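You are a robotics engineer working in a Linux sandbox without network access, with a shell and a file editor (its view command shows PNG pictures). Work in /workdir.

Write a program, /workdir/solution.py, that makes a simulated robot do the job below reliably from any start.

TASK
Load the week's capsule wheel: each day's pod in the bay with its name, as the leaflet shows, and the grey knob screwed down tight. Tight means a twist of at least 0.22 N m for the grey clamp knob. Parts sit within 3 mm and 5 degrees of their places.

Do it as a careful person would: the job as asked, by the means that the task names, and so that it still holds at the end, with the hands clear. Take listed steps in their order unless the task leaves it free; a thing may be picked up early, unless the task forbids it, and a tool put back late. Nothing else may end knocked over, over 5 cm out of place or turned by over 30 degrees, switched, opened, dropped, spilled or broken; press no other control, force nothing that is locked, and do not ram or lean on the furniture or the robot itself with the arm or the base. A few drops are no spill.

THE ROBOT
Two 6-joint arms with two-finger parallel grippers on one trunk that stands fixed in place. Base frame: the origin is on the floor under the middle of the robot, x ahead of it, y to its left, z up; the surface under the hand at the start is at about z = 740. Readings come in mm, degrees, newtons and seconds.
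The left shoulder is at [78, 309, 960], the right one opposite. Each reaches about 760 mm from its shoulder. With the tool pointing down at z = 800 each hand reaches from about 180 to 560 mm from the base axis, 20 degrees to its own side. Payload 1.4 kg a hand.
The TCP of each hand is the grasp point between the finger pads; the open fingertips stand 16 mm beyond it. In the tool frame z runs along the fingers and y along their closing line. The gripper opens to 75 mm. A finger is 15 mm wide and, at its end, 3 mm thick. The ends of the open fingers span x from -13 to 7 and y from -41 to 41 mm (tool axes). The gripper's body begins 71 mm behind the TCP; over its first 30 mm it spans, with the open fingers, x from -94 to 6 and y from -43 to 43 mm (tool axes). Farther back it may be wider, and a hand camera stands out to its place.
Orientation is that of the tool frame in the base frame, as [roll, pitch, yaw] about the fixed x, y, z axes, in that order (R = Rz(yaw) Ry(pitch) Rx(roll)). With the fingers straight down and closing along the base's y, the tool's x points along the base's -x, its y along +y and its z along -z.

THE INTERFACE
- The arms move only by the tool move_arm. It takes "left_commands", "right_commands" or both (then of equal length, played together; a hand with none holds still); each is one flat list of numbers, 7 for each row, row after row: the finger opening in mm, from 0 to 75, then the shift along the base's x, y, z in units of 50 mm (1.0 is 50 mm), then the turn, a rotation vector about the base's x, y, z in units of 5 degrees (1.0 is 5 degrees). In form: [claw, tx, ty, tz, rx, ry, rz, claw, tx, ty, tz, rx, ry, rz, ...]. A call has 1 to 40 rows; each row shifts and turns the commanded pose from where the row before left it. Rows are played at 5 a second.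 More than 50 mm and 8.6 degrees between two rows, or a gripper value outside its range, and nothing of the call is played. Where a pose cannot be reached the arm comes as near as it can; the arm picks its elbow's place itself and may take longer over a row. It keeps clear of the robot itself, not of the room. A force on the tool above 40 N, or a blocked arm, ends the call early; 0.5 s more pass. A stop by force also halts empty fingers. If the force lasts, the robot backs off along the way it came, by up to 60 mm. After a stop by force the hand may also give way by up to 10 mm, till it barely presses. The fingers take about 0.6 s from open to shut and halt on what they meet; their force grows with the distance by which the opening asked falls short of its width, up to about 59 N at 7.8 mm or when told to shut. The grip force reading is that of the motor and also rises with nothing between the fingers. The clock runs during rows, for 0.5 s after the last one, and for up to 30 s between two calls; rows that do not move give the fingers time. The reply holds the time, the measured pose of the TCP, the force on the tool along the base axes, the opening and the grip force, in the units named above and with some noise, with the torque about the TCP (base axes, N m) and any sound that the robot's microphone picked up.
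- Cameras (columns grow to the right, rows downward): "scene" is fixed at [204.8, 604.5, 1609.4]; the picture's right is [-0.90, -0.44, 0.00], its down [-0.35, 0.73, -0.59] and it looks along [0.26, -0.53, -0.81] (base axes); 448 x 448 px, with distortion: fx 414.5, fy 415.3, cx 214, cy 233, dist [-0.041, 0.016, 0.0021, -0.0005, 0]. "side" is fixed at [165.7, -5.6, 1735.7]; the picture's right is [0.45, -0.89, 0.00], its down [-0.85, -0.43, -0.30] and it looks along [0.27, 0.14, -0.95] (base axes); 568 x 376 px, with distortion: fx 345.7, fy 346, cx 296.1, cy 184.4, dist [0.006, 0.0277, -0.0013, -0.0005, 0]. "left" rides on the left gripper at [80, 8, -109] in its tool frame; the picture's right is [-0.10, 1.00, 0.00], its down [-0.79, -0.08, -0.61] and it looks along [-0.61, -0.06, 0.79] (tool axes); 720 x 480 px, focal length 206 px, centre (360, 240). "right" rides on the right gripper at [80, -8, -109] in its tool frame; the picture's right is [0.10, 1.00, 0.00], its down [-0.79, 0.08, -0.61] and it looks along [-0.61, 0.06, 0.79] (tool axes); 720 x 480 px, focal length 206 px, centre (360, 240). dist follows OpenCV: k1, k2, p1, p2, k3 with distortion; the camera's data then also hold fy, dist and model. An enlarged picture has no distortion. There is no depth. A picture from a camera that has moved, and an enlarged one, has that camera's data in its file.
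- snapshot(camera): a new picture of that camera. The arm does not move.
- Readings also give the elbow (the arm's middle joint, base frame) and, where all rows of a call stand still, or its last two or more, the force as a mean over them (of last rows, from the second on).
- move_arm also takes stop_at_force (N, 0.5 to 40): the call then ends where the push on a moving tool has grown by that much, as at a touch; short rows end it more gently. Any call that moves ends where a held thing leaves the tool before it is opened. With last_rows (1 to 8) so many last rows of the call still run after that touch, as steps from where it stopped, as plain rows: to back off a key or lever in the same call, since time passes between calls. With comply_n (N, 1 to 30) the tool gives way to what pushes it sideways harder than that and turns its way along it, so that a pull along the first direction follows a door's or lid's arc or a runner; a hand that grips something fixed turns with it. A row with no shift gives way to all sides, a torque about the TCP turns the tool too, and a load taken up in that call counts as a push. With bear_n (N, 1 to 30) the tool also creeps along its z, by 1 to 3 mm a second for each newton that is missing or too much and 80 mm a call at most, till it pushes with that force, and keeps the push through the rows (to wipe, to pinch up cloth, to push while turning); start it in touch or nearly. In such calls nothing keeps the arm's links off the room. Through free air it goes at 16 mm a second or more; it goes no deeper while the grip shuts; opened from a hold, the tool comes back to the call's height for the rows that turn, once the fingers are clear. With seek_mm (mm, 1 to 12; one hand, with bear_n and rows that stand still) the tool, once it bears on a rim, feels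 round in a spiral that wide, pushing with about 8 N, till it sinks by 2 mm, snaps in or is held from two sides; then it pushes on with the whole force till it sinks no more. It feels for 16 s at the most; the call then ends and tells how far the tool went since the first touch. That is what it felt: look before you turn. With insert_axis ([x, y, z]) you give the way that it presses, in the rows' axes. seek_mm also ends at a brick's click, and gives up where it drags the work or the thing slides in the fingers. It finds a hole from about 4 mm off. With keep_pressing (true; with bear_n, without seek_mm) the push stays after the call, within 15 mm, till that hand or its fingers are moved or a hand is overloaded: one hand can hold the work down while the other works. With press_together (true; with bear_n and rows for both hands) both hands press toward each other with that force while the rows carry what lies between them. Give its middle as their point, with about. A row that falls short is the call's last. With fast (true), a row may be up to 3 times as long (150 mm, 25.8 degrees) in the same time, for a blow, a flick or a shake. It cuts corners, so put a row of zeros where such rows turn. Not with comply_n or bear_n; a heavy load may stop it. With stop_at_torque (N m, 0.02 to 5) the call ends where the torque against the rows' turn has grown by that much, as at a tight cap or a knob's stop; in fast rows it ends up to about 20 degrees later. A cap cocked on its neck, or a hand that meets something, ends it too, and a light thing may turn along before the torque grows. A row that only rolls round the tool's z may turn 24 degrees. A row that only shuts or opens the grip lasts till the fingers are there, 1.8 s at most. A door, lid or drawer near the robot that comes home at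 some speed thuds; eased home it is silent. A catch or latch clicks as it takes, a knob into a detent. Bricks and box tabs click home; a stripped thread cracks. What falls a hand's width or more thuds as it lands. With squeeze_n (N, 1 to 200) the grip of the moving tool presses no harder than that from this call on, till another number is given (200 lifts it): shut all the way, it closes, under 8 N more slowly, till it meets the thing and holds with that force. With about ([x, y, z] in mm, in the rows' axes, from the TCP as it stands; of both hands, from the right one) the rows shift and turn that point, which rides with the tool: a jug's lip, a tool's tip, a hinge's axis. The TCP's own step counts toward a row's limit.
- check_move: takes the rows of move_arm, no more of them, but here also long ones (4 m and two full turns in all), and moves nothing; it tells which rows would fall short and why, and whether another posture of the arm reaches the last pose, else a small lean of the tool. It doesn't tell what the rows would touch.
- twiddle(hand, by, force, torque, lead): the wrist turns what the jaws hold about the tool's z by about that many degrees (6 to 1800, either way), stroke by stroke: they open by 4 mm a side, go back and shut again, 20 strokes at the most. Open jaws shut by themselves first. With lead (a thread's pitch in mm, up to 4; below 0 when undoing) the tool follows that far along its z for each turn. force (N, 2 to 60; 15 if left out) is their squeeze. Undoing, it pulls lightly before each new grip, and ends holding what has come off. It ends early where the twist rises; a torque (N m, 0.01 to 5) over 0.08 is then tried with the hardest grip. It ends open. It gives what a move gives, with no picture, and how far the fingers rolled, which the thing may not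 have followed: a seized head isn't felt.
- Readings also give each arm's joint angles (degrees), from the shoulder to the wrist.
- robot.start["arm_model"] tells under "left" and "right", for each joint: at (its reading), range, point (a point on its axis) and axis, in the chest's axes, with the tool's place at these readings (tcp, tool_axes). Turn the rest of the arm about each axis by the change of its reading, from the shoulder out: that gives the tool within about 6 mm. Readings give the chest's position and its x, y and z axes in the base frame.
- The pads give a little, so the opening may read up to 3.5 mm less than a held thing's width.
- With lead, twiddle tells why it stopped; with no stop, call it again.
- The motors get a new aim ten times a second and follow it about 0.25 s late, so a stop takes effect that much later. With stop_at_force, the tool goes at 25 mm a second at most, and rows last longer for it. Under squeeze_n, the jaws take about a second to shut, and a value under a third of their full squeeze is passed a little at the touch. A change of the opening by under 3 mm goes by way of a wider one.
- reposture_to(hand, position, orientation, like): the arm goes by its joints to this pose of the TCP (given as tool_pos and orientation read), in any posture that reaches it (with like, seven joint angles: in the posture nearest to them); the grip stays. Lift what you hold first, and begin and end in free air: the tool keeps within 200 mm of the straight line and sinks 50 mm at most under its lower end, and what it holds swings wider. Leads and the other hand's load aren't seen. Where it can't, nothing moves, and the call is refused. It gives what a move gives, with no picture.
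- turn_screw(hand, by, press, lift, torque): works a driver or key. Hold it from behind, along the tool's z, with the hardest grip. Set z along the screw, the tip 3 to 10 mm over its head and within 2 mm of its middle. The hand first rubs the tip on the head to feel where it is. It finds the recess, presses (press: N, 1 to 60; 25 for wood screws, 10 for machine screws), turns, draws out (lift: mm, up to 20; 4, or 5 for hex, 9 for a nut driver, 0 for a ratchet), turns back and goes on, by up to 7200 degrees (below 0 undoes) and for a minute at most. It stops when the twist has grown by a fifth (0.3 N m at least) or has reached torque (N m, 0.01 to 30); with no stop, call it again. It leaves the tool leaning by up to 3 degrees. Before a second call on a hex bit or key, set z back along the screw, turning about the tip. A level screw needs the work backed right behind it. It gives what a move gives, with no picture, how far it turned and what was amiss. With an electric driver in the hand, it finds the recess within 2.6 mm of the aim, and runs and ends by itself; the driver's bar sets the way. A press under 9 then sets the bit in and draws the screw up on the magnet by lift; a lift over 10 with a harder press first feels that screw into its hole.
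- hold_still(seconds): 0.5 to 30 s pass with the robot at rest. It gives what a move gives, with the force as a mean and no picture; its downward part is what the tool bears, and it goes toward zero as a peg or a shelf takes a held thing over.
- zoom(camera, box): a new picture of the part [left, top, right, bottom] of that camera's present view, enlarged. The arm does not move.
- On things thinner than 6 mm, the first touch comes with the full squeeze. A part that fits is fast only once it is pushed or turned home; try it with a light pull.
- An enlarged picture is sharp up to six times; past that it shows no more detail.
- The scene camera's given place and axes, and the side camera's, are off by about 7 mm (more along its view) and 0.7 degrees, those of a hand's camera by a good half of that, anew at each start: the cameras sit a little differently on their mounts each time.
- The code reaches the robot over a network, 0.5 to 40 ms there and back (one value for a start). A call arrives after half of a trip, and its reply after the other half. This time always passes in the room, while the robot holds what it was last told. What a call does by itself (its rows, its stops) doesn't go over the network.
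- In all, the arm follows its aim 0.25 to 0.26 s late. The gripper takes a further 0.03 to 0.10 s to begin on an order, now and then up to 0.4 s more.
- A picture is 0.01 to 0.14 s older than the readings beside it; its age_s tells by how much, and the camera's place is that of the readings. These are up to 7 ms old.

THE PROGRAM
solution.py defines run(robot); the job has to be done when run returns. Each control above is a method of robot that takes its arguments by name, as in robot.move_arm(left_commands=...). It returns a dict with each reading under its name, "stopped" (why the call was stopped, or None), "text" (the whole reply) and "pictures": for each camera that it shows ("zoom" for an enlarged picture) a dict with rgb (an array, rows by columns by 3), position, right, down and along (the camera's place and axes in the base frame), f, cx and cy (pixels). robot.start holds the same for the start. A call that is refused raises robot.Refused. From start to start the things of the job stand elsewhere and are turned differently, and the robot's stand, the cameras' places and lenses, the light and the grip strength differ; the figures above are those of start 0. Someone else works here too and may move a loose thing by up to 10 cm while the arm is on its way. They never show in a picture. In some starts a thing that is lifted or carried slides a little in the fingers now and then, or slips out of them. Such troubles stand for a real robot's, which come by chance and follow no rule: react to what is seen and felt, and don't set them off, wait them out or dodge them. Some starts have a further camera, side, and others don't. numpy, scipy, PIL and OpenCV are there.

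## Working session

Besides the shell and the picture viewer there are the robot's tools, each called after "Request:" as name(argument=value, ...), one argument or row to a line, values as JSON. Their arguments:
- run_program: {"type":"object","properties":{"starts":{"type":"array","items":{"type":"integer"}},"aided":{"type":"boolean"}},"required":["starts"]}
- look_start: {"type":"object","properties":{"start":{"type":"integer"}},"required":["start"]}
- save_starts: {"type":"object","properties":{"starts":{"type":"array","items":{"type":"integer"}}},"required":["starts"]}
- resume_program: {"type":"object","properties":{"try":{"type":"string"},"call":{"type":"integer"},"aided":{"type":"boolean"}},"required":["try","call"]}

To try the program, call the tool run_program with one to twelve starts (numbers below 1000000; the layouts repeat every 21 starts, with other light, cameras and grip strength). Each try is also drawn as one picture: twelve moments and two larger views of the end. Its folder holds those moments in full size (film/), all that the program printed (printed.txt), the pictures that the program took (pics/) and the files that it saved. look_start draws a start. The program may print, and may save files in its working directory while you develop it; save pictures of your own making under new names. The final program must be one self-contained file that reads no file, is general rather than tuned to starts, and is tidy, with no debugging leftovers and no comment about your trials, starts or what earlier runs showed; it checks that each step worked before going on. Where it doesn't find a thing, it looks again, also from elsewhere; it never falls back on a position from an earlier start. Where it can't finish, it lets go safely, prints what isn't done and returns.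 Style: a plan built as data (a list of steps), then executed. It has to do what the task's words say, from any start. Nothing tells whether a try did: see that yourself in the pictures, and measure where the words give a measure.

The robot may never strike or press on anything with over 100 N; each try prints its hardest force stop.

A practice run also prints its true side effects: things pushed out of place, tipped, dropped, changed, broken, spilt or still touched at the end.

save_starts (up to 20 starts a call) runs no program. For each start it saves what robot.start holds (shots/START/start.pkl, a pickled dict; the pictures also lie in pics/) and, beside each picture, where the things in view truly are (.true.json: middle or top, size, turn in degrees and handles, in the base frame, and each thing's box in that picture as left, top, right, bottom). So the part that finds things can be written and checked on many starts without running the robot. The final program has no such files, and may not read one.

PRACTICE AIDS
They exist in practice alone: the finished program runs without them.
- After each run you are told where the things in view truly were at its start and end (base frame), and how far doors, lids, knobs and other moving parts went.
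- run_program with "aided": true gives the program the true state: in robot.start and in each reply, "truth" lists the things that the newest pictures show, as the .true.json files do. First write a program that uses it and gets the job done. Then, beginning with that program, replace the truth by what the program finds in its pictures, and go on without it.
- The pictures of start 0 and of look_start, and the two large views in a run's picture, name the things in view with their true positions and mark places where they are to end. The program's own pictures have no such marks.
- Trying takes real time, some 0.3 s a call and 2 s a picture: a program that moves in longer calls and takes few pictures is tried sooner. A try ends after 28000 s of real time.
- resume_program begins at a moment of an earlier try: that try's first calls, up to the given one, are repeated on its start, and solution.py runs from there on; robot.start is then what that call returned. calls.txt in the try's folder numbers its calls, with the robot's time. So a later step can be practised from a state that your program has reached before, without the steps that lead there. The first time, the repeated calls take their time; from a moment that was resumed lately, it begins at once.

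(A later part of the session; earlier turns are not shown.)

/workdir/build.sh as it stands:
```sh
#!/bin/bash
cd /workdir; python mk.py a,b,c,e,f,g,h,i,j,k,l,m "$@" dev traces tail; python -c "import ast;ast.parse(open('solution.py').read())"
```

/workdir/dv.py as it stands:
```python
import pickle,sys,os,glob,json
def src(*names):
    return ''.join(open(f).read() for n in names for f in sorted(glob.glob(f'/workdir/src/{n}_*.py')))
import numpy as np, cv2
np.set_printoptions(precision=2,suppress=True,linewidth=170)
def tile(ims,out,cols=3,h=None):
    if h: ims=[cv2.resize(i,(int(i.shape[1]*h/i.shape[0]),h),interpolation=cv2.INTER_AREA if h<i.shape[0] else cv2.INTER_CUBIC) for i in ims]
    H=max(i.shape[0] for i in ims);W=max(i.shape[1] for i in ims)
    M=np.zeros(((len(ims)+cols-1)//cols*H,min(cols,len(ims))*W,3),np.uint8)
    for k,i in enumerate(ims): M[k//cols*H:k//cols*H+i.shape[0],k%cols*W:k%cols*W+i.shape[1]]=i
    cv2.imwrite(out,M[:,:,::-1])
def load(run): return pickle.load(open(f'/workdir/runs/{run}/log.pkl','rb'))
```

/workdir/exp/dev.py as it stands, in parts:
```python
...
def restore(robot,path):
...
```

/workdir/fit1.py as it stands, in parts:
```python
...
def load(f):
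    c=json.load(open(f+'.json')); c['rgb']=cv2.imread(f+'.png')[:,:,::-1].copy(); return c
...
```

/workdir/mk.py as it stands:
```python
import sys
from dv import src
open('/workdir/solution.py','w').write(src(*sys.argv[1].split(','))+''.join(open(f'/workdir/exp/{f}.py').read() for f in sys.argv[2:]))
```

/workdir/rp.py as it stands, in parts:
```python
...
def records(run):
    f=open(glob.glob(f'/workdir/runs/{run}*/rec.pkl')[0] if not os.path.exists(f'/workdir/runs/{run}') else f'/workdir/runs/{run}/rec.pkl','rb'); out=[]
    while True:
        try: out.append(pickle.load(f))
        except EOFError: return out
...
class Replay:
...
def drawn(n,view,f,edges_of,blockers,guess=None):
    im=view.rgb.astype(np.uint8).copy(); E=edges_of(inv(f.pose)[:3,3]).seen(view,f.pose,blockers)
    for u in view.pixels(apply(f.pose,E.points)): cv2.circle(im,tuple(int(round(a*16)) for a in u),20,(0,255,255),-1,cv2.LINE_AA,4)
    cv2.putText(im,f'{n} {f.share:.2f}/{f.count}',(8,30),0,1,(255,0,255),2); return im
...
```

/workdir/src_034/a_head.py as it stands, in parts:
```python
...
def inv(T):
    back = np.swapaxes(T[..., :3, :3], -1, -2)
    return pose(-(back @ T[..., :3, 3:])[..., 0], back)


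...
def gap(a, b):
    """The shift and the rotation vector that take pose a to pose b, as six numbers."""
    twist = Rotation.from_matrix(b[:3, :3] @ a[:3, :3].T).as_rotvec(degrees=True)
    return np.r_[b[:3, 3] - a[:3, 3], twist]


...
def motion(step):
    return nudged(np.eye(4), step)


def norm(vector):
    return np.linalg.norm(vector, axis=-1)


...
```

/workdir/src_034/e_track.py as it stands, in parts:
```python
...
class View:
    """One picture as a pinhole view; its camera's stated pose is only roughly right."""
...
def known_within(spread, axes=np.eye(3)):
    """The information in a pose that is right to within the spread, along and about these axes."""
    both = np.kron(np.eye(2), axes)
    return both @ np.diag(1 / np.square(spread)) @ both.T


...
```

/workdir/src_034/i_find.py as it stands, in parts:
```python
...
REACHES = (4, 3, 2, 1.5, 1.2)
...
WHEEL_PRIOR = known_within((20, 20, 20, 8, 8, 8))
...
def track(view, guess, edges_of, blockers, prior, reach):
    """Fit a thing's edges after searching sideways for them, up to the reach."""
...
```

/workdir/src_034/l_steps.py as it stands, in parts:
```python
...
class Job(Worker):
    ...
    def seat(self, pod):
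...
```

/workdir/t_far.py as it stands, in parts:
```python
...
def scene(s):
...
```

Request:
run_program(
  starts=[3001,3002,3003,3004,3005,3006,3007,3008,3009,3010,3011,3012],
  aided=false,
)

```text
start 3001: the program ran to its end; ended at 1036 s after 750 calls; force stops 0; side effects: none; picture: runs/037_start3001/film.png
truly, at the start (base frame, mm): red monday pod middle [605.0, -235.0, 754.0], turned -173.0 degrees; orange tuesday pod middle [482.0, 362.0, 766.0], turned 168.0 degrees; yellow wednesday pod middle [424.0, -51.0, 766.0], turned -18.0 degrees; green thursday pod middle [392.0, 282.0, 766.0], turned -170.0 degrees; blue friday pod middle [435.0, -129.0, 766.0], turned -173.0 degrees; purple saturday pod middle [354.0, 383.0, 760.0], turned -90.0 degrees; pink sunday pod middle [662.0, 0.0, 766.0], turned 36.0 degrees; grey clamp knob middle [668.0, 237.0, 763.0], turned -85.0 degrees; pod wheel middle [500.0, 110.0, 780.0], turned -90.0 degrees; dark work board middle [550.0, 110.0, 749.0], turned -90.0 degrees; divider middle [515.0, -500.0, 774.0], turned 0.0 degrees; slotted block middle [515.0, -500.0, 750.0], turned 0.0 degrees
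truly, at the end (base frame, mm): red monday pod middle [447.0, 114.0, 780.0], turned -90.0 degrees; orange tuesday pod middle [467.0, 154.0, 780.0], turned -141.0 degrees; yellow wednesday pod middle [511.0, 163.0, 780.0], turned 167.0 degrees; green thursday pod middle [545.0, 135.0, 780.0], turned 116.0 degrees; blue friday pod middle [545.0, 90.0, 780.0], turned 64.0 degrees; purple saturday pod middle [510.0, 63.0, 780.0], turned 13.0 degrees; pink sunday pod middle [466.0, 73.0, 780.0], turned -39.0 degrees; grey clamp knob middle [499.0, 113.0, 805.0], turned -116.0 degrees; divider middle [515.0, -500.0, 774.0], turned 0.0 degrees; slotted block middle [515.0, -500.0, 750.0], turned 0.0 degrees; cloth tray middle [275.0, -725.0, 762.0], turned -90.0 degrees
The wheel is loaded and the knob is tight.

start 3002: the program ran to its end; ended at 1003 s after 737 calls; force stops 0; side effects: none; picture: runs/037_start3002/film.png
truly, at the start (base frame, mm): red monday pod middle [431.0, -231.0, 754.0], turned 172.0 degrees; orange tuesday pod middle [357.0, 273.0, 758.0], turned 56.0 degrees; yellow wednesday pod middle [519.0, -203.0, 766.0], turned 53.0 degrees; green thursday pod middle [361.0, 411.0, 754.0], turned -35.0 degrees; blue friday pod middle [519.0, -97.0, 766.0], turned 87.0 degrees; purple saturday pod middle [618.0, 383.0, 766.0], turned 120.0 degrees; pink sunday pod middle [368.0, -79.0, 760.0], turned 119.0 degrees; grey clamp knob middle [662.0, 73.0, 763.0], turned 12.0 degrees; pod wheel middle [500.0, 110.0, 780.0], turned -90.0 degrees; dark work board middle [550.0, 110.0, 749.0], turned -90.0 degrees; divider middle [515.0, -500.0, 774.0], turned 0.0 degrees; slotted block middle [515.0, -500.0, 750.0], turned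 0.0 degrees
truly, at the end (base frame, mm): red monday pod middle [449.0, 111.0, 780.0], turned -90.0 degrees; orange tuesday pod middle [469.0, 152.0, 780.0], turned -141.0 degrees; yellow wednesday pod middle [512.0, 163.0, 780.0], turned 167.0 degrees; green thursday pod middle [547.0, 133.0, 780.0], turned 116.0 degrees; blue friday pod middle [547.0, 89.0, 780.0], turned 64.0 degrees; purple saturday pod middle [512.0, 61.0, 780.0], turned 13.0 degrees; pink sunday pod middle [468.0, 71.0, 780.0], turned -39.0 degrees; grey clamp knob middle [501.0, 111.0, 805.0], turned 84.0 degrees; divider middle [515.0, -500.0, 774.0], turned 0.0 degrees; slotted block middle [515.0, -500.0, 750.0], turned 0.0 degrees; cloth tray middle [275.0, -725.0, 762.0], turned -90.0 degrees; red tea towel middle [581.0, -679.0, 757.0], its own corners [[527.0, -668.0, 741.0], [480.0, -717.0, 745.0], [721.0, -655.0, 741.0], [694.0, -549.0, 741.0]], 28% lying open
Setback in 'put the Monday pod in its bay': the wheel is not where it was
Setback in 'put the Wednesday pod in its bay': the Wednesday pod is not where it was
The wheel is loaded and the knob is tight.

start 3003: the program ran to its end; ended at 891 s after 660 calls; force stops 0; side effects: none; picture: runs/037_start3003/film.png
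truly, at the start (base frame, mm): red monday pod middle [415.0, -161.0, 754.0], turned -62.0 degrees; orange tuesday pod middle [590.0, 406.0, 766.0], turned 178.0 degrees; yellow wednesday pod middle [518.0, -131.0, 766.0], turned 98.0 degrees; green thursday pod middle [505.0, 464.0, 754.0], turned -176.0 degrees; blue friday pod middle [685.0, -127.0, 766.0], turned -76.0 degrees; purple saturday pod middle [409.0, 274.0, 754.0], turned -16.0 degrees; pink sunday pod middle [412.0, -30.0, 758.0], turned -3.0 degrees; grey clamp knob middle [583.0, 328.0, 763.0], turned 0.0 degrees; pod wheel middle [550.0, 110.0, 780.0], turned -90.0 degrees; dark work board middle [600.0, 110.0, 749.0], turned -90.0 degrees; divider middle [565.0, -500.0, 774.0], turned 0.0 degrees; slotted block middle [565.0, -500.0, 750.0], turned 0.0 degrees
truly, at the end (base frame, mm): red monday pod middle [501.0, 109.0, 780.0], turned -90.0 degrees; orange tuesday pod middle [520.0, 149.0, 780.0], turned -142.0 degrees; yellow wednesday pod middle [564.0, 159.0, 780.0], turned 167.0 degrees; green thursday pod middle [599.0, 131.0, 780.0], turned 116.0 degrees; blue friday pod middle [598.0, 86.0, 780.0], turned 64.0 degrees; purple saturday pod middle [563.0, 58.0, 780.0], turned 13.0 degrees; pink sunday pod middle [520.0, 69.0, 780.0], turned -39.0 degrees; grey clamp knob middle [552.0, 109.0, 805.0], turned -25.0 degrees; divider middle [565.0, -500.0, 774.0], turned 0.0 degrees; cloth tray middle [325.0, -725.0, 762.0], turned -90.0 degrees; slotted block middle [565.0, -500.0, 750.0], turned 0.0 degrees
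The wheel is loaded and the knob is tight.

start 3004: the program ran to its end; ended at 1026 s after 747 calls; force stops 0; side effects: none; picture: runs/037_start3004/film.png
truly, at the start (base frame, mm): red monday pod middle [365.0, -39.0, 759.0], turned 128.0 degrees; orange tuesday pod middle [586.0, 315.0, 766.0], turned 27.0 degrees; yellow wednesday pod middle [669.0, 34.0, 766.0], turned 167.0 degrees; green thursday pod middle [492.0, 260.0, 766.0], turned -18.0 degrees; blue friday pod middle [437.0, -171.0, 766.0], turned 160.0 degrees; purple saturday pod middle [364.0, 355.0, 754.0], turned -98.0 degrees; pink sunday pod middle [643.0, -51.0, 766.0], turned 166.0 degrees; grey clamp knob middle [664.0, 189.0, 763.0], turned -167.0 degrees; pod wheel middle [500.0, 110.0, 780.0], turned -90.0 degrees; dark work board middle [550.0, 110.0, 749.0], turned -90.0 degrees; divider middle [515.0, -500.0, 774.0], turned 0.0 degrees; slotted block middle [515.0, -500.0, 750.0], turned 0.0 degrees
truly, at the end (base frame, mm): red monday pod middle [446.0, 113.0, 780.0], turned -89.0 degrees; orange tuesday pod middle [465.0, 154.0, 780.0], turned -141.0 degrees; yellow wednesday pod middle [509.0, 165.0, 780.0], turned 168.0 degrees; green thursday pod middle [544.0, 136.0, 780.0], turned 116.0 degrees; blue friday pod middle [544.0, 91.0, 780.0], turned 65.0 degrees; purple saturday pod middle [509.0, 63.0, 780.0], turned 13.0 degrees; pink sunday pod middle [466.0, 73.0, 780.0], turned -38.0 degrees; grey clamp knob middle [498.0, 113.0, 805.0], turned 165.0 degrees; divider middle [515.0, -500.0, 774.0], turned 0.0 degrees; slotted block middle [515.0, -500.0, 750.0], turned 0.0 degrees; cloth tray middle [275.0, -725.0, 762.0], turned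 -90.0 degrees
The wheel is loaded and the knob is tight.

start 3005: the program ran to its end; ended at 941 s after 693 calls; force stops 0; side effects: none; picture: runs/037_start3005/film.png
truly, at the start (base frame, mm): red monday pod middle [359.0, 19.0, 758.0], turned 9.0 degrees; orange tuesday pod middle [355.0, 351.0, 754.0], turned -89.0 degrees; yellow wednesday pod middle [626.0, -100.0, 766.0], turned -55.0 degrees; green thursday pod middle [650.0, 100.0, 766.0], turned -158.0 degrees; blue friday pod middle [474.0, -91.0, 766.0], turned 5.0 degrees; purple saturday pod middle [643.0, 230.0, 766.0], turned 70.0 degrees; pink sunday pod middle [355.0, -126.0, 758.0], turned 163.0 degrees; grey clamp knob middle [573.0, 390.0, 763.0], turned -165.0 degrees; pod wheel middle [500.0, 160.0, 780.0], turned -90.0 degrees; divider middle [515.0, -450.0, 774.0], turned 0.0 degrees; dark work board middle [550.0, 160.0, 749.0], turned -90.0 degrees; slotted block middle [515.0, -450.0, 750.0], turned 0.0 degrees
truly, at the end (base frame, mm): red monday pod middle [449.0, 161.0, 780.0], turned -90.0 degrees; orange tuesday pod middle [468.0, 202.0, 780.0], turned -141.0 degrees; yellow wednesday pod middle [513.0, 212.0, 780.0], turned 167.0 degrees; green thursday pod middle [547.0, 183.0, 780.0], turned 116.0 degrees; blue friday pod middle [547.0, 138.0, 780.0], turned 64.0 degrees; purple saturday pod middle [511.0, 111.0, 780.0], turned 13.0 degrees; pink sunday pod middle [468.0, 121.0, 780.0], turned -38.0 degrees; grey clamp knob middle [500.0, 161.0, 805.0], turned 166.0 degrees; divider middle [515.0, -450.0, 774.0], turned 0.0 degrees; cloth tray middle [275.0, -675.0, 762.0], turned -90.0 degrees; slotted block middle [515.0, -450.0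, 750.0], turned 0.0 degrees; red tea towel middle [581.0, -629.0, 757.0], its own corners [[527.0, -618.0, 741.0], [480.0, -667.0, 745.0], [721.0, -605.0, 741.0], [694.0, -499.0, 741.0]], 28% lying open
The wheel is loaded and the knob is tight.

start 3006: the program ran to its end; ended at 966 s after 706 calls; force stops 0; side effects: none; picture: runs/037_start3006/film.png
truly, at the start (base frame, mm): red monday pod middle [482.0, 210.0, 766.0], turned -158.0 degrees; orange tuesday pod middle [645.0, 387.0, 763.0], turned -117.0 degrees; yellow wednesday pod middle [410.0, -167.0, 754.0], turned -92.0 degrees; green thursday pod middle [396.0, 294.0, 754.0], turned 110.0 degrees; blue friday pod middle [481.0, -134.0, 766.0], turned -43.0 degrees; purple saturday pod middle [509.0, 358.0, 766.0], turned -106.0 degrees; pink sunday pod middle [706.0, -133.0, 766.0], turned -79.0 degrees; grey clamp knob middle [607.0, 284.0, 763.0], turned -176.0 degrees; pod wheel middle [550.0, 60.0, 780.0], turned -90.0 degrees; dark work board middle [600.0, 60.0, 749.0], turned -90.0 degrees; green t-shirt middle [371.0, 800.0, 770.0], its own corners (two of the hem, then the upper outer ends) [[271.0, 816.0, 746.0], [415.0, 882.0, 753.0], [413.0, 854.0, 745.0], [291.0, 758.0, 745.0]], the middle of its top edge [406.0, 781.0, 754.0], 22% lying open
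truly, at the end (base frame, mm): red monday pod middle [499.0, 59.0, 780.0], turned -90.0 degrees; orange tuesday pod middle [520.0, 99.0, 780.0], turned -141.0 degrees; yellow wednesday pod middle [563.0, 109.0, 780.0], turned 167.0 degrees; green thursday pod middle [599.0, 81.0, 780.0], turned 116.0 degrees; blue friday pod middle [598.0, 36.0, 780.0], turned 64.0 degrees; purple saturday pod middle [563.0, 8.0, 780.0], turned 13.0 degrees; pink sunday pod middle [519.0, 18.0, 780.0], turned -39.0 degrees; grey clamp knob middle [551.0, 58.0, 805.0], turned 153.0 degrees; divider middle [565.0, -550.0, 774.0], turned 0.0 degrees; slotted block middle [565.0, -550.0, 750.0], turned 0.0 degrees; cloth tray middle [325.0, -775.0, 762.0], turned -90.0 degrees; green t-shirt middle [371.0, 800.0, 770.0], its own corners (two of the hem, then the upper outer ends) [[271.0, 816.0, 746.0], [415.0, 882.0, 753.0], [413.0, 854.0, 745.0], [291.0, 758.0, 745.0]], the middle of its top edge [406.0, 781.0, 754.0], 22% lying open
The wheel is loaded and the knob is tight.

start 3007: the program ran to its end; ended at 877 s after 623 calls; force stops 0; side effects: none; picture: runs/037_start3007/film.png
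truly, at the start (base frame, mm): red monday pod middle [643.0, -180.0, 766.0], turned -105.0 degrees; orange tuesday pod middle [600.0, 319.0, 766.0], turned 104.0 degrees; yellow wednesday pod middle [391.0, -268.0, 761.0], turned 110.0 degrees; green thursday pod middle [355.0, 267.0, 758.0], turned 169.0 degrees; blue friday pod middle [503.0, -285.0, 754.0], turned 31.0 degrees; purple saturday pod middle [460.0, 413.0, 754.0], turned -110.0 degrees; pink sunday pod middle [451.0, -146.0, 766.0], turned 98.0 degrees; grey clamp knob middle [570.0, 230.0, 763.0], turned -90.0 degrees; divider middle [515.0, -550.0, 774.0], turned 0.0 degrees; slotted block middle [515.0, -550.0, 750.0], turned 0.0 degrees
truly, at the end (base frame, mm): red monday pod middle [449.0, 61.0, 780.0], turned -90.0 degrees; orange tuesday pod middle [468.0, 101.0, 780.0], turned -142.0 degrees; yellow wednesday pod middle [511.0, 112.0, 780.0], turned 167.0 degrees; green thursday pod middle [546.0, 83.0, 780.0], turned 116.0 degrees; blue friday pod middle [546.0, 38.0, 780.0], turned 65.0 degrees; purple saturday pod middle [511.0, 10.0, 780.0], turned 13.0 degrees; pink sunday pod middle [468.0, 20.0, 780.0], turned -38.0 degrees; grey clamp knob middle [500.0, 61.0, 805.0], turned -39.0 degrees; divider middle [515.0, -550.0, 774.0], turned 0.0 degrees; slotted block middle [515.0, -550.0, 750.0], turned 0.0 degrees; cloth tray middle [275.0, -775.0, 762.0], turned -90.0 degrees; green t-shirt middle [321.0, 800.0, 770.0], its own corners (two of the hem, then the upper outer ends) [[221.0, 816.0, 746.0], [365.0, 882.0, 753.0], [363.0, 854.0, 745.0], [241.0, 758.0, 745.0]], the middle of its top edge [356.0, 781.0, 754.0], 22% lying open
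The wheel is loaded and the knob is tight.

start 3008: the program ran to its end; ended at 830 s after 621 calls; force stops 0; side effects: none; picture: runs/037_start3008/film.png
truly, at the start (base frame, mm): red monday pod middle [504.0, -101.0, 766.0], turned -177.0 degrees; orange tuesday pod middle [549.0, 456.0, 754.0], turned 137.0 degrees; yellow wednesday pod middle [592.0, -63.0, 766.0], turned 77.0 degrees; green thursday pod middle [526.0, 272.0, 766.0], turned -161.0 degrees; blue friday pod middle [386.0, -235.0, 754.0], turned 10.0 degrees; purple saturday pod middle [637.0, 370.0, 766.0], turned -20.0 degrees; pink sunday pod middle [646.0, -138.0, 766.0], turned -174.0 degrees; grey clamp knob middle [394.0, 416.0, 763.0], turned -129.0 degrees; pod wheel middle [500.0, 110.0, 780.0], turned -90.0 degrees
truly, at the end (base frame, mm): red monday pod middle [449.0, 112.0, 780.0], turned -90.0 degrees; orange tuesday pod middle [469.0, 152.0, 780.0], turned -141.0 degrees; yellow wednesday pod middle [513.0, 161.0, 780.0], turned 167.0 degrees; green thursday pod middle [547.0, 134.0, 780.0], turned 116.0 degrees; blue friday pod middle [547.0, 88.0, 780.0], turned 64.0 degrees; purple saturday pod middle [512.0, 60.0, 780.0], turned 13.0 degrees; pink sunday pod middle [468.0, 71.0, 780.0], turned -39.0 degrees; grey clamp knob middle [501.0, 111.0, 805.0], turned 132.0 degrees; divider middle [515.0, -500.0, 774.0], turned 0.0 degrees; slotted block middle [515.0, -500.0, 750.0], turned 0.0 degrees; cloth tray middle [275.0, -725.0, 762.0], turned -90.0 degrees
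Setback in 'put the Wednesday pod in its bay': the Wednesday pod is not where it was
The wheel is loaded and the knob is tight.

start 3009: the program ran to its end; ended at 889 s after 637 calls; force stops 0; side effects: none; picture: runs/037_start3009/film.png
truly, at the start (base frame, mm): red monday pod middle [347.0, 0.0, 754.0], turned 165.0 degrees; orange tuesday pod middle [489.0, 518.0, 754.0], turned -104.0 degrees; yellow wednesday pod middle [660.0, 201.0, 766.0], turned -92.0 degrees; green thursday pod middle [618.0, 463.0, 766.0], turned -15.0 degrees; blue friday pod middle [352.0, 129.0, 754.0], turned -83.0 degrees; purple saturday pod middle [395.0, 485.0, 763.0], turned -100.0 degrees; pink sunday pod middle [370.0, -116.0, 762.0], turned -34.0 degrees; grey clamp knob middle [623.0, 355.0, 763.0], turned 113.0 degrees; pod wheel middle [500.0, 160.0, 780.0], turned -90.0 degrees; dark work board middle [550.0, 160.0, 749.0], turned -90.0 degrees; divider middle [515.0, -450.0, 774.0], turned 0.0 degrees; slotted block middle [515.0, -450.0, 750.0], turned 0.0 degrees
truly, at the end (base frame, mm): red monday pod middle [444.0, 165.0, 780.0], turned -90.0 degrees; orange tuesday pod middle [464.0, 206.0, 780.0], turned -141.0 degrees; yellow wednesday pod middle [508.0, 216.0, 780.0], turned 167.0 degrees; green thursday pod middle [543.0, 187.0, 780.0], turned 116.0 degrees; blue friday pod middle [543.0, 143.0, 780.0], turned 64.0 degrees; purple saturday pod middle [508.0, 115.0, 780.0], turned 13.0 degrees; pink sunday pod middle [463.0, 125.0, 780.0], turned -38.0 degrees; grey clamp knob middle [496.0, 165.0, 805.0], turned 83.0 degrees; divider middle [515.0, -450.0, 774.0], turned 0.0 degrees; slotted block middle [515.0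, -450.0, 750.0], turned 0.0 degrees; cloth tray middle [275.0, -675.0, 762.0], turned -90.0 degrees; red tea towel middle [581.0, -629.0, 757.0], its own corners [[527.0, -618.0, 741.0], [480.0, -667.0, 745.0], [721.0, -605.0, 741.0], [694.0, -499.0, 741.0]], 28% lying open; pod wheel middle [496.0, 165.0, 780.0], turned -90.0 degrees
Setback in 'put the Thursday pod in its bay': the Thursday pod is not where it was
The wheel is loaded and the knob is tight.

start 3010: the program ran to its end; ended at 912 s after 672 calls; force stops 0; side effects: none; picture: runs/037_start3010/film.png
truly, at the start (base frame, mm): red monday pod middle [439.0, -59.0, 766.0], turned -99.0 degrees; orange tuesday pod middle [588.0, 473.0, 766.0], turned 28.0 degrees; yellow wednesday pod middle [574.0, -154.0, 766.0], turned 87.0 degrees; green thursday pod middle [506.0, 517.0, 754.0], turned 87.0 degrees; blue friday pod middle [360.0, 74.0, 754.0], turned -95.0 degrees; purple saturday pod middle [426.0, 508.0, 754.0], turned 96.0 degrees; pink sunday pod middle [416.0, -193.0, 758.0], turned -117.0 degrees; grey clamp knob middle [530.0, 361.0, 763.0], turned -13.0 degrees; pod wheel middle [500.0, 160.0, 780.0], turned -90.0 degrees; divider middle [515.0, -450.0, 774.0], turned 0.0 degrees
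truly, at the end (base frame, mm): red monday pod middle [447.0, 164.0, 780.0], turned -90.0 degrees; orange tuesday pod middle [467.0, 204.0, 780.0], turned -142.0 degrees; yellow wednesday pod middle [511.0, 214.0, 780.0], turned 167.0 degrees; green thursday pod middle [546.0, 185.0, 780.0], turned 116.0 degrees; blue friday pod middle [545.0, 140.0, 780.0], turned 64.0 degrees; purple saturday pod middle [510.0, 112.0, 780.0], turned 13.0 degrees; pink sunday pod middle [467.0, 123.0, 780.0], turned -39.0 degrees; grey clamp knob middle [499.0, 163.0, 805.0], turned 136.0 degrees; divider middle [515.0, -450.0, 774.0], turned 0.0 degrees; cloth tray middle [275.0, -675.0, 762.0], turned -90.0 degrees; slotted block middle [515.0, -450.0, 750.0], turned 0.0 degrees; red tea towel middle [581.0, -629.0, 757.0], its own corners [[527.0, -618.0, 741.0], [480.0, -667.0, 745.0], [721.0, -605.0, 741.0], [694.0, -499.0, 741.0]], 28% lying open
The wheel is loaded and the knob is tight.

start 3011: the program ran to its end; ended at 931 s after 711 calls; force stops 0; side effects: none; picture: runs/037_start3011/film.png
truly, at the start (base frame, mm): red monday pod middle [471.0, -97.0, 766.0], turned -149.0 degrees; orange tuesday pod middle [408.0, 386.0, 758.0], turned 57.0 degrees; yellow wednesday pod middle [721.0, 109.0, 766.0], turned -81.0 degrees; green thursday pod middle [460.0, 255.0, 766.0], turned -154.0 degrees; blue friday pod middle [699.0, -118.0, 766.0], turned -173.0 degrees; purple saturday pod middle [397.0, 141.0, 754.0], turned 158.0 degrees; pink sunday pod middle [471.0, -193.0, 766.0], turned 26.0 degrees; grey clamp knob middle [553.0, 417.0, 763.0], turned -109.0 degrees; divider middle [565.0, -500.0, 774.0], turned 0.0 degrees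; slotted block middle [565.0, -500.0, 750.0], turned 0.0 degrees; pod wheel middle [550.0, 110.0, 780.0], turned -90.0 degrees
truly, at the end (base frame, mm): red monday pod middle [497.0, 111.0, 780.0], turned -90.0 degrees; orange tuesday pod middle [518.0, 151.0, 780.0], turned -142.0 degrees; yellow wednesday pod middle [561.0, 161.0, 780.0], turned 167.0 degrees; green thursday pod middle [596.0, 132.0, 780.0], turned 115.0 degrees; blue friday pod middle [596.0, 87.0, 780.0], turned 64.0 degrees; purple saturday pod middle [561.0, 60.0, 780.0], turned 13.0 degrees; pink sunday pod middle [517.0, 70.0, 780.0], turned -39.0 degrees; grey clamp knob middle [550.0, 110.0, 805.0], turned -37.0 degrees; divider middle [565.0, -500.0, 774.0], turned 0.0 degrees; cloth tray middle [325.0, -725.0, 762.0], turned -90.0 degrees; slotted block middle [565.0, -500.0, 750.0], turned 0.0 degrees
The wheel is loaded and the knob is tight.

start 3012: the program ran to its end; ended at 955 s after 683 calls; force stops 0; side effects: none; picture: runs/037_start3012/film.png
truly, at the start (base frame, mm): red monday pod middle [409.0, 38.0, 754.0], turned -114.0 degrees; orange tuesday pod middle [440.0, 550.0, 754.0], turned -168.0 degrees; yellow wednesday pod middle [615.0, -140.0, 754.0], turned 24.0 degrees; green thursday pod middle [714.0, 198.0, 766.0], turned -9.0 degrees; blue friday pod middle [538.0, 50.0, 766.0], turned 21.0 degrees; purple saturday pod middle [404.0, 374.0, 754.0], turned -14.0 degrees; pink sunday pod middle [498.0, -81.0, 766.0], turned 175.0 degrees; grey clamp knob middle [590.0, 492.0, 763.0], turned -128.0 degrees; divider middle [565.0, -400.0, 774.0], turned 0.0 degrees; pod wheel middle [550.0, 210.0, 780.0], turned -90.0 degrees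; slotted block middle [565.0, -400.0, 750.0], turned 0.0 degrees
truly, at the end (base frame, mm): red monday pod middle [496.0, 214.0, 780.0], turned -90.0 degrees; orange tuesday pod middle [516.0, 254.0, 780.0], turned -142.0 degrees; yellow wednesday pod middle [560.0, 264.0, 780.0], turned 167.0 degrees; green thursday pod middle [595.0, 235.0, 780.0], turned 115.0 degrees; blue friday pod middle [594.0, 191.0, 780.0], turned 64.0 degrees; purple saturday pod middle [559.0, 163.0, 780.0], turned 12.0 degrees; pink sunday pod middle [514.0, 173.0, 780.0], turned -39.0 degrees; grey clamp knob middle [548.0, 214.0, 805.0], turned -159.0 degrees; cloth tray middle [325.0, -625.0, 762.0], turned -90.0 degrees; divider middle [565.0, -400.0, 774.0], turned 0.0 degrees; slotted block middle [565.0, -400.0, 750.0], turned 0.0 degrees; pod wheel middle [548.0, 214.0, 780.0], turned -90.0 degrees
Setback in 'put the Monday pod in its bay': the Monday pod is not where it was
The wheel is loaded and the knob is tight.
```

```bash
cd /workdir; md5sum solution.py final_037.py runs/037_start3002/solution.py; python - <<'EOF'
import glob,cv2,numpy as np
from dv import tile
key=lambda f:int(f.split('/')[-1].split('_')[0])
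def lab(f,t,sz):
    im=cv2.resize(cv2.imread(f)[:,:,::-1].copy(),sz,interpolation=cv2.INTER_AREA); cv2.putText(im,str(t),(5,22),0,0.8,(255,0,255),2); return im
tile([lab(sorted(glob.glob(f'runs/037_start{s}/pics/*_zoom.png'),key=key)[-1],s,(420,280)) for s in range(3001,3013)],'v/final3.png',cols=4)
fs=[f for f in sorted(glob.glob('runs/037_start3002/pics/*_zoom.png'),key=key) if 40<=key(f)<=125]
print([key(f) for f in fs])
tile([lab(f,key(f),(255,170)) for f in fs[:42]],'v/b.png',cols=7)
EOF
```

```text
b2eb77c285e874becaf68881e9c346e2  solution.py
b2eb77c285e874becaf68881e9c346e2  final_037.py
b2eb77c285e874becaf68881e9c346e2  runs/037_start3002/solution.py
[40, 41, 45, 46, 49, 53, 56, 60, 61, 69, 70, 73, 74, 75, 77, 78, 79, 80, 81, 85, 86, 89, 93, 96, 97, 100, 102, 105, 108, 112, 113, 116, 117, 118, 119, 120, 121, 122]
```

View /workdir/v/final3.png

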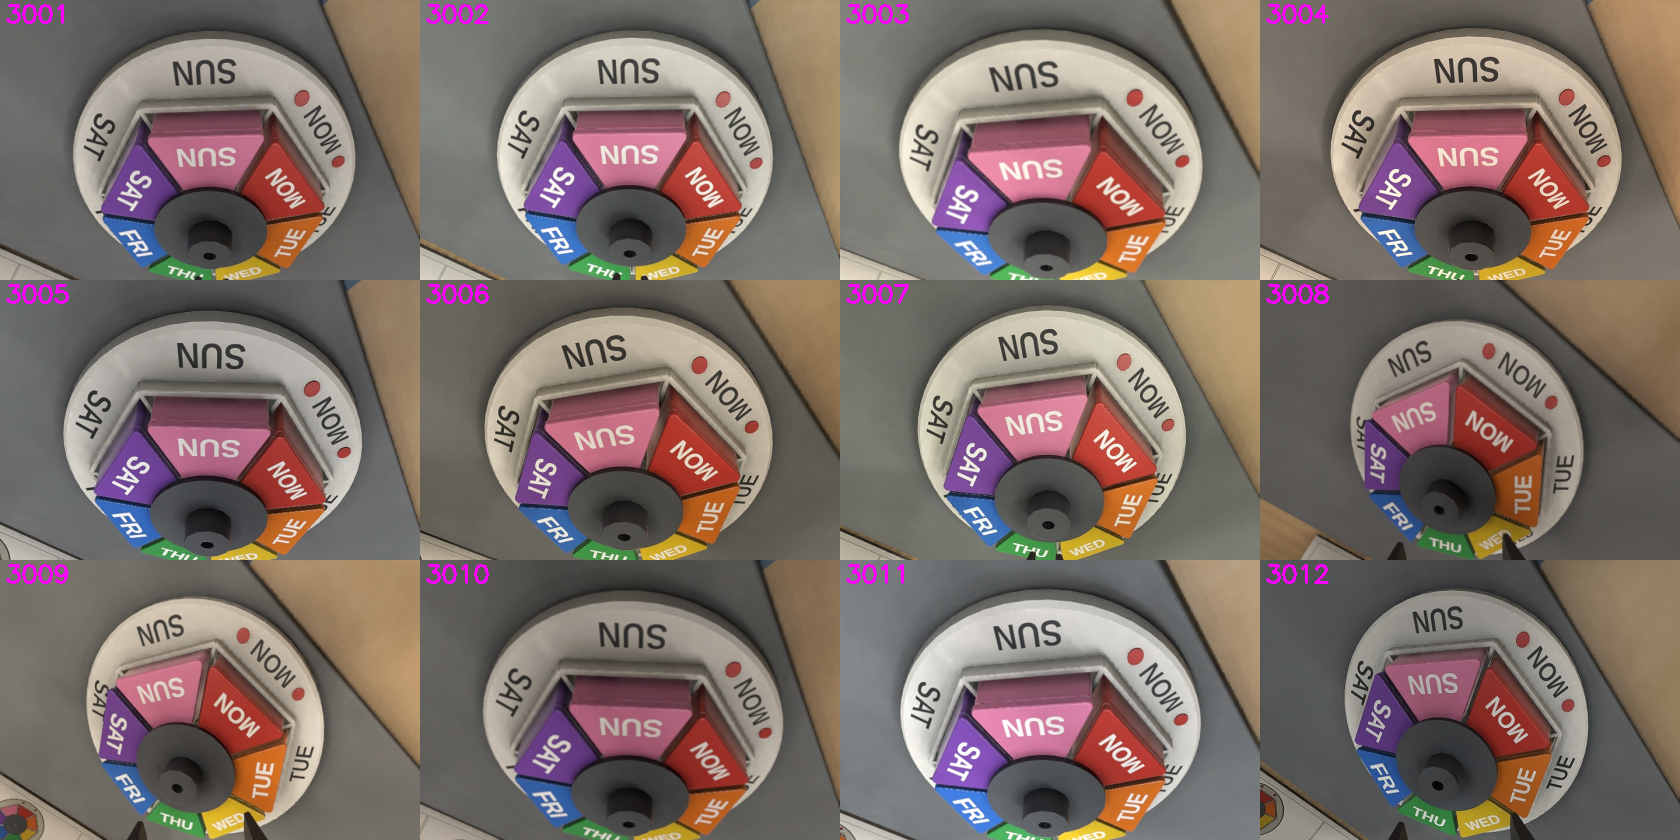

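View /workdir/v/b.png

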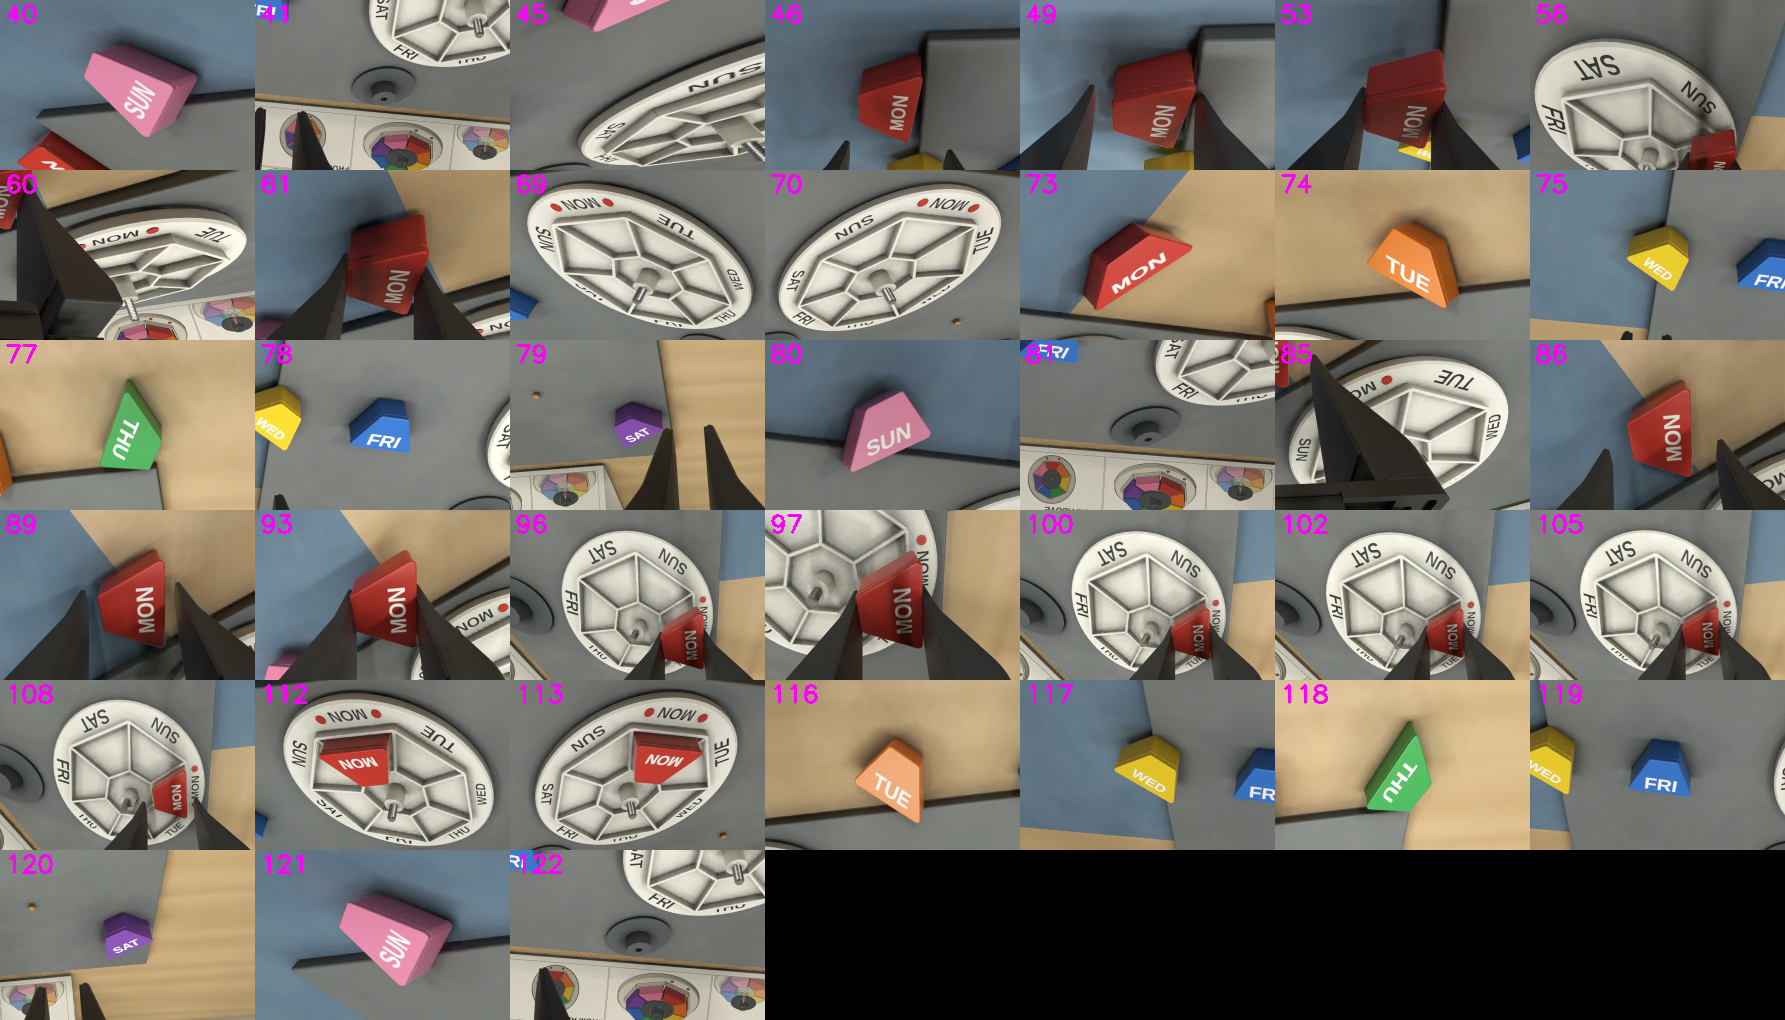

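```bash
cd /workdir; cat exp/tail.py; ./build.sh; md5sum solution.py
```

```text
_run=run
def run(robot):
    t0=time.process_time()
    try: _run(Recorder(robot))
    except Exception: log(traceback.format_exc()); raise
    finally: log('cpu',round(time.process_time()-t0))
7d6190848603044a62aba32dbc3a6476  solution.py
```

Request:
run_program(
  starts=[3002],
  aided=false,
)

```text
start 3002: the program ran to its end; ended at 998 s after 722 calls; force stops 0; side effects: none; picture: runs/038_start3002/film.png
truly, at the start (base frame, mm): red monday pod middle [431.0, -231.0, 754.0], turned 172.0 degrees; orange tuesday pod middle [357.0, 273.0, 758.0], turned 56.0 degrees; yellow wednesday pod middle [519.0, -203.0, 766.0], turned 53.0 degrees; green thursday pod middle [361.0, 411.0, 754.0], turned -35.0 degrees; blue friday pod middle [519.0, -97.0, 766.0], turned 87.0 degrees; purple saturday pod middle [618.0, 383.0, 766.0], turned 120.0 degrees; pink sunday pod middle [368.0, -79.0, 760.0], turned 119.0 degrees; grey clamp knob middle [662.0, 73.0, 763.0], turned 12.0 degrees; pod wheel middle [500.0, 110.0, 780.0], turned -90.0 degrees; dark work board middle [550.0, 110.0, 749.0], turned -90.0 degrees; divider middle [515.0, -500.0, 774.0], turned 0.0 degrees; slotted block middle [515.0, -500.0, 750.0], turned 0.0 degrees
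truly, at the end (base frame, mm): red monday pod middle [448.0, 112.0, 780.0], turned -90.0 degrees; orange tuesday pod middle [468.0, 152.0, 780.0], turned -142.0 degrees; yellow wednesday pod middle [512.0, 163.0, 780.0], turned 167.0 degrees; green thursday pod middle [547.0, 134.0, 780.0], turned 116.0 degrees; blue friday pod middle [546.0, 89.0, 780.0], turned 64.0 degrees; purple saturday pod middle [511.0, 61.0, 780.0], turned 13.0 degrees; pink sunday pod middle [467.0, 72.0, 780.0], turned -39.0 degrees; grey clamp knob middle [500.0, 112.0, 805.0], turned 84.0 degrees; divider middle [515.0, -500.0, 774.0], turned 0.0 degrees; slotted block middle [515.0, -500.0, 750.0], turned 0.0 degrees; cloth tray middle [275.0, -725.0, 762.0], turned -90.0 degrees; red tea towel middle [581.0, -679.0, 757.0], its own corners [[527.0, -668.0, 741.0], [480.0, -717.0, 745.0], [721.0, -655.0, 741.0], [694.0, -549.0, 741.0]], 28% lying open
The wheel is loaded and the knob is tight.
```

```bash
cd /workdir; cp final_037.py solution.py; md5sum solution.py; sed -n 44,100p runs/038_start3002/log.txt | cut -c1-190; grep -E "careful_stroke" runs/038_start3002/log.txt | cut -c1-150; ls runs/038_start3002/*.pkl | head -30 | xargs -n1 basename | tr '\n' ' '; echo; for r in 037 038; do for n in 45 56; do cat runs/${r}_start3002/pics/0*${n}_zoom.json 2>/dev/null; echo; done; done
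```

```text
b2eb77c285e874becaf68881e9c346e2  solution.py
[22 44s]    travel left [-202.4  203.8  289.3] h-179.3 t152.9 -> None 
[23 44s]    learn left fit0.98/583 [-3.7  0.8 -3.4  0.6  0.2 -0.1]
[23 44s]    check_bays left  [] -> [] 
[24 44s]    learn right fit0.98/584 [ 2.5 -3.2 -0.  -0.1 -0.  -0.3]
[24 44s]    check_bays right  [] -> [] 
[27 44s]    measure right Mon [ -70.6 -336.9   10. ] -> [ -69.  -340.5    1.5] h82.2 t0.4 fit0.96/108 
[28 44s]    measure left Tue [-145.2  159.2   10. ] -> [-139.7  162.8    0.9] h-33.9 t11.8 fit0.90/95 
[29 44s]    measure right Wed [  27.7 -321.    10. ] -> [  18.1 -312.5   14.3] h-36.4 t0.8 fit0.96/110 
[30 44s]    measure left Thu [-144.8  296.    10. ] -> [-136.6  301.2   -1.7] h-125.5 t2.9 fit0.80/95 
[31 44s]    measure right Thu -> [-138.7  302.     0.8] h-124.7 t0.4 fit1.00/113 [ 0.4  2.1 -2.4  2.5  2.   0.8] 
[32 44s]    measure right Fri [  24.8 -209.8   10. ] -> [  18.8 -206.7   13.6] h-2.7 t0.5 fit0.98/122 
[33 44s]    measure left Sat [130.4 279.2  10. ] -> [119.8 273.1  12.5] h29.9 t1.2 fit0.97/111 
[34 44s]    measure right Sun [ -70.6 -337.1   10. ] -> None fit0.97/111
[35 44s]    measure left Sun [-126.5 -189.4   10. ] -> [-132.7 -186.3    9. ] h31.8 t17.4 fit0.98/125 
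[36 44s]    measure right cla [163.3 -35.7   0. ] -> [163.5 -36.2  -1.9] h-0.0 t0.5 fit0.89/139 
[36 44s]    search [left,right] [Mon,Tue,Wed,Thu,Fri,Sat,Sun,cla] -> None 
[36 44s]    next_transfer True -> <right Mon w40 slant20 room10 FINAL> 
[36 44s] > pick <right Mon w40 slant20 room10 FINAL>
[37 49s]    trim [ 0.1 -0.1 -0.1  0.  -0.4  0. ]
[37 49s]    travel left [-231.8  343.1  272.3] h-179.9 t159.4 -> None 
[38 52s]    trim [-0.7 -0.3  0.9 -0.1 -0.2  0.1]
[38 52s]    travel right [ -84.9 -334.7   69.3] h172.1 t159.6 -> None 
[39 52s]    learn right fit0.89/276 [-9.3 -6.2  0.3 -0.1  0.1  0.3]
[40 52s]    measure right Mon -> [ -68.7 -339.9    1.5] h81.9 t0.7 fit0.96/108 [  8.6  -4.3 -12.6  -0.4  -0.2  -0.3] 
[40 52s]    next_transfer True -> <right Mon w57 slant20 room38 [-165.  -45.    2.] h120.0 t0.0> 
[40 52s] > pick <right Mon w57 slant20 room38 [-165.  -45.    2.] h120.0 t0.0>
[41 57s]    trim [ 1.2 -0.1  0.1 -0.1 -0.1 -0.1]
[41 57s]    travel right [ -63.1 -334.1   58.8] h-72.6 t159.5 -> None 
[42 57s]    measure right Mon -> [ -67.8 -340.2    4.3] h83.5 t5.6 fit0.98/99 [ 0.9 -0.3  2.7  1.4  6.1  1.6] 
[44 60s]    approach miss [-2.  -1.2 -0.5 -0.2  0.1 -0.1]
[45 60s]    measure right Mon -> [ -68.6 -339.8    1.7] h82.5 t1.9 fit0.96/107 [-0.8  0.4 -2.6 -0.7 -7.4 -1.1] 
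[48 63s]    measure_held fit0.85/70 [ 0.1  1.7  1.2 -1.2  0.1 -1.2] w58.0
[48 63s]    next_transfer True -> <right Mon w57 slant20 room38 [-165.  -45.    2.] h120.0 t0.0> 
[48 63s] > stand [-165.  -45.    2.] h120.0 t0.0
[49 68s]    trim [-0.7  0.2  0.4 -0.2  0.  -0.1]
[49 68s]    travel right [-163.6  -37.1   49.9] h-34.3 t160.4 -> None 
[50 68s]    learn right fit1.00/302 [-1.5  3.   3.4  0.2 -0.3  0.2]
[51 68s]    measure_held fit0.89/72 [-0.3  0.2  0.3  0.   1.1 -0.1] w58.0
[52 71s] > release 9.00
[54 73s] > survey Mon
[55 79s]    trim [ 0.3 -1.1 -2.6 -0.4  0.   0. ]
[55 79s]    travel right [-173.6 -196.4  284. ] h-179.8 t152.5 -> None 
[56 81s]    trim [-0.1 -0.8  2.4  0.  -0.  -0.3]
[56 81s]    travel left [-201.5  205.1  292. ] h-179.9 t152.4 -> None 
[57 81s]    learn left fit0.98/581 [-0.4  0.5 -0.2  0.2  0.1  0. ]
[57 81s]    check_bays left  [] -> [] 
[58 81s]    learn right fit0.98/581 [ 0.4 -1.2 -0.5 -0.1  0.  -0.1]
[58 81s]    check_bays right  [] -> [] 
[61 81s]    measure right Mon -> [-166.2  -47.1    0.7] h119.3 t0.8 fit0.98/109 [-1.2 -1.  -2.6 -0.3  0.5 -0.7] 
[62 81s]    measure left Tue -> [-142.7  163.4    6.4] h-34.8 t13.6 fit0.93/98 [ 0.4 -0.4 -1.5 -2.1 -4.5 -0.8] 
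[63 81s]    measure right Wed -> [  17.7 -312.3   14.7] h-36.4 t0.8 fit0.94/108 [-0.4  0.2  0.4 -0.  -0.  -0. ] 
[64 81s]    measure left Thu -> [-138.3  300.9    0.8] h-124.9 t0.2 fit0.99/118 [ 1.1  0.9 -1.3 -0.5  0.2 -0.2] 
[65 81s]    measure right Fri -> [  18.6 -206.7   13.8] h-2.7 t0.5 fit0.98/122 [-0.1 -0.   0.2  0.  -0.   0. ] 
[66 81s]    measure left Sat -> [118.7 272.9  13.2] h30.0 t1.0 fit0.97/112 [ 0.6  0.1 -0.7 -0.   0.2  0.1] 
[67 81s]    measure left Sun -> [-132.8 -186.2    9.3] h31.8 t17.3 fit0.98/125 [-0.4  0.9  1.  -0.   0.1 -0. ] 
[68 81s]    measure right cla -> [163.3 -36.4  -1.5] h-0.0 t0.5 fit0.89/139 [ 2.6  0.9 -1.8  0.  -0.   0. ] 
[68 81s]    search [left,right] [Mon,Tue,Wed,Thu,Fri,Sat,Sun,cla] -> None 
[646 902s]    careful_stroke left [-4.1  0.4 25.4] h179.9 t170.4 36.59 -> 0.00 
[679 938s]    careful_stroke left [-4.3  0.6 27. ] h-180.0 t170.3 36.59 -> 0.00 
[709 970s]    careful_stroke left [-3.4  0.2 25.7] h-179.7 t170.3 36.67 -> 0.59 
rec.pkl state_113.pkl state_126.pkl state_175.pkl state_191.pkl state_20.pkl state_237.pkl state_253.pkl state_273.pkl state_289.pkl state_333.pkl state_349.pkl state_390.pkl state_410.pkl state_451.pkl state_480.pkl state_77.pkl state_90.pkl 
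{"position": [306.0, -213.2, 895.2], "right": [0.0556, 0.9983, 0.0171], "down": [0.4765, -0.0417, 0.8782], "along": [0.8774, -0.0407, -0.478], "f": 665.6, "cx": -442.3, "cy": 367.2, "age_s": 0.075}
{"position": [449.9, -2.2, 911.7], "right": [-0.9944, -0.0691, -0.0803], "down": [-0.1034, 0.4669, 0.8783], "along": [-0.0232, 0.8817, -0.4713], "f": 420.1, "cx": 503.8, "cy": 489.1, "age_s": 0.097}
```

```bash
cd /workdir; cat > t30.py <<'EOF'
from rp import *
import rp
rec=records('038_start3002'); n=20; R=Replay(rec,40)
R.last=max(j for j in range(n+1) if rec[j][0] not in('zoom','snapshot')); R.i=n; R.hold_still=lambda seconds: rec[R.last][2]
job=restore(R,f'runs/038_start3002/state_{n}.pkl'); rp.log=lambda *a:None
try: job.seat(job.scene.pods[0])
except (End,Setback) as e: print('ended',e)
E=[e for e in rp.FITS if e[0]==39]
_,view,f,eo,bl,guess=E[0]
for e in E: print(round(e[2].share,2),e[2].count,gap(np.eye(4),inv(guess)@e[2].pose))
good=E[-1][2].pose
d=json.load(open('runs/037_start3002/pics/045_zoom.json')); d['rgb']=cv2.imread('runs/037_start3002/pics/045_zoom.png')[:,:,::-1]; v37=View(d)
print('stated gap',gap(view.stated,v37.stated))
S=lambda f:f.share
def logic(view,g,new):
    fit=_fit(view,g,eo,bl,WHEEL_PRIOR,REACHES); how='a'
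    if new and fit.share<.85:
        rim=_fit(view,g,rim_edges,bl,known_within((20,20,20,.5,.5,.01)),REACHES)
        f2=_fit(view,rim.pose,eo,bl,WHEEL_PRIOR,REACHES[3:])
        if f2.share>fit.share: fit,how=f2,'rim'
    if fit.share<.85:
        f3=track(view,g,eo,bl,WHEEL_PRIOR,33)
        if f3.share>fit.share: fit,how=f3,'track'
        fit=_fit(view,fit.pose,eo,bl,WHEEL_PRIOR,REACHES)
    t=gap(np.eye(4),inv(g)@fit.pose)[3:]
    return fit,how,not(fit.share<.65 or (fit.count<130 and norm(t*(1,1,.4))>4))
_fit=rp._fit
ims=[]
for name,v in(('038',view),('037',v37)):
    back=inv(v.stated)@view.stated; rng=np.random.default_rng(0); out={0:[],1:[]}
    for i in range(40):
        g=back@guess@motion(rng.normal(size=6)*(3,3,3,.3,.3,.5)*(i>0))
        for new in(0,1):
            f,how,ok=logic(v,g,new); err=gap(np.eye(4),inv(back@good)@f.pose); wrong=norm(err[:3])>6 or norm(err[3:])>2
            out[new].append('rejected' if not ok else 'WRONG' if wrong else 'right')
            if ok and wrong: print(name,i,new,how,round(f.share,2),f.count,err); ims.append(drawn(i,v,f,eo,bl))
    print(name,'old',collections.Counter(out[0]),'new',collections.Counter(out[1]))
tile((ims[:3]+[drawn(*E[-1])]),'v/a.png',2,400)
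EOF
python t30.py
```

```text
ended 
0.44 142 [ 4.4  7.4 -4.2  0.6  1.7  2.9]
0.75 58 [-12.3  -8.8   2.4   0.4   0.2  -0. ]
0.89 276 [-9.3 -6.2  0.3 -0.1  0.1  0.3]
stated gap [ 0.4 -0.6  0.5 -0.1  0.4  0.1]
038 old Counter({'right': 40}) new Counter({'right': 40})
037 old Counter({'right': 40}) new Counter({'right': 40})
```

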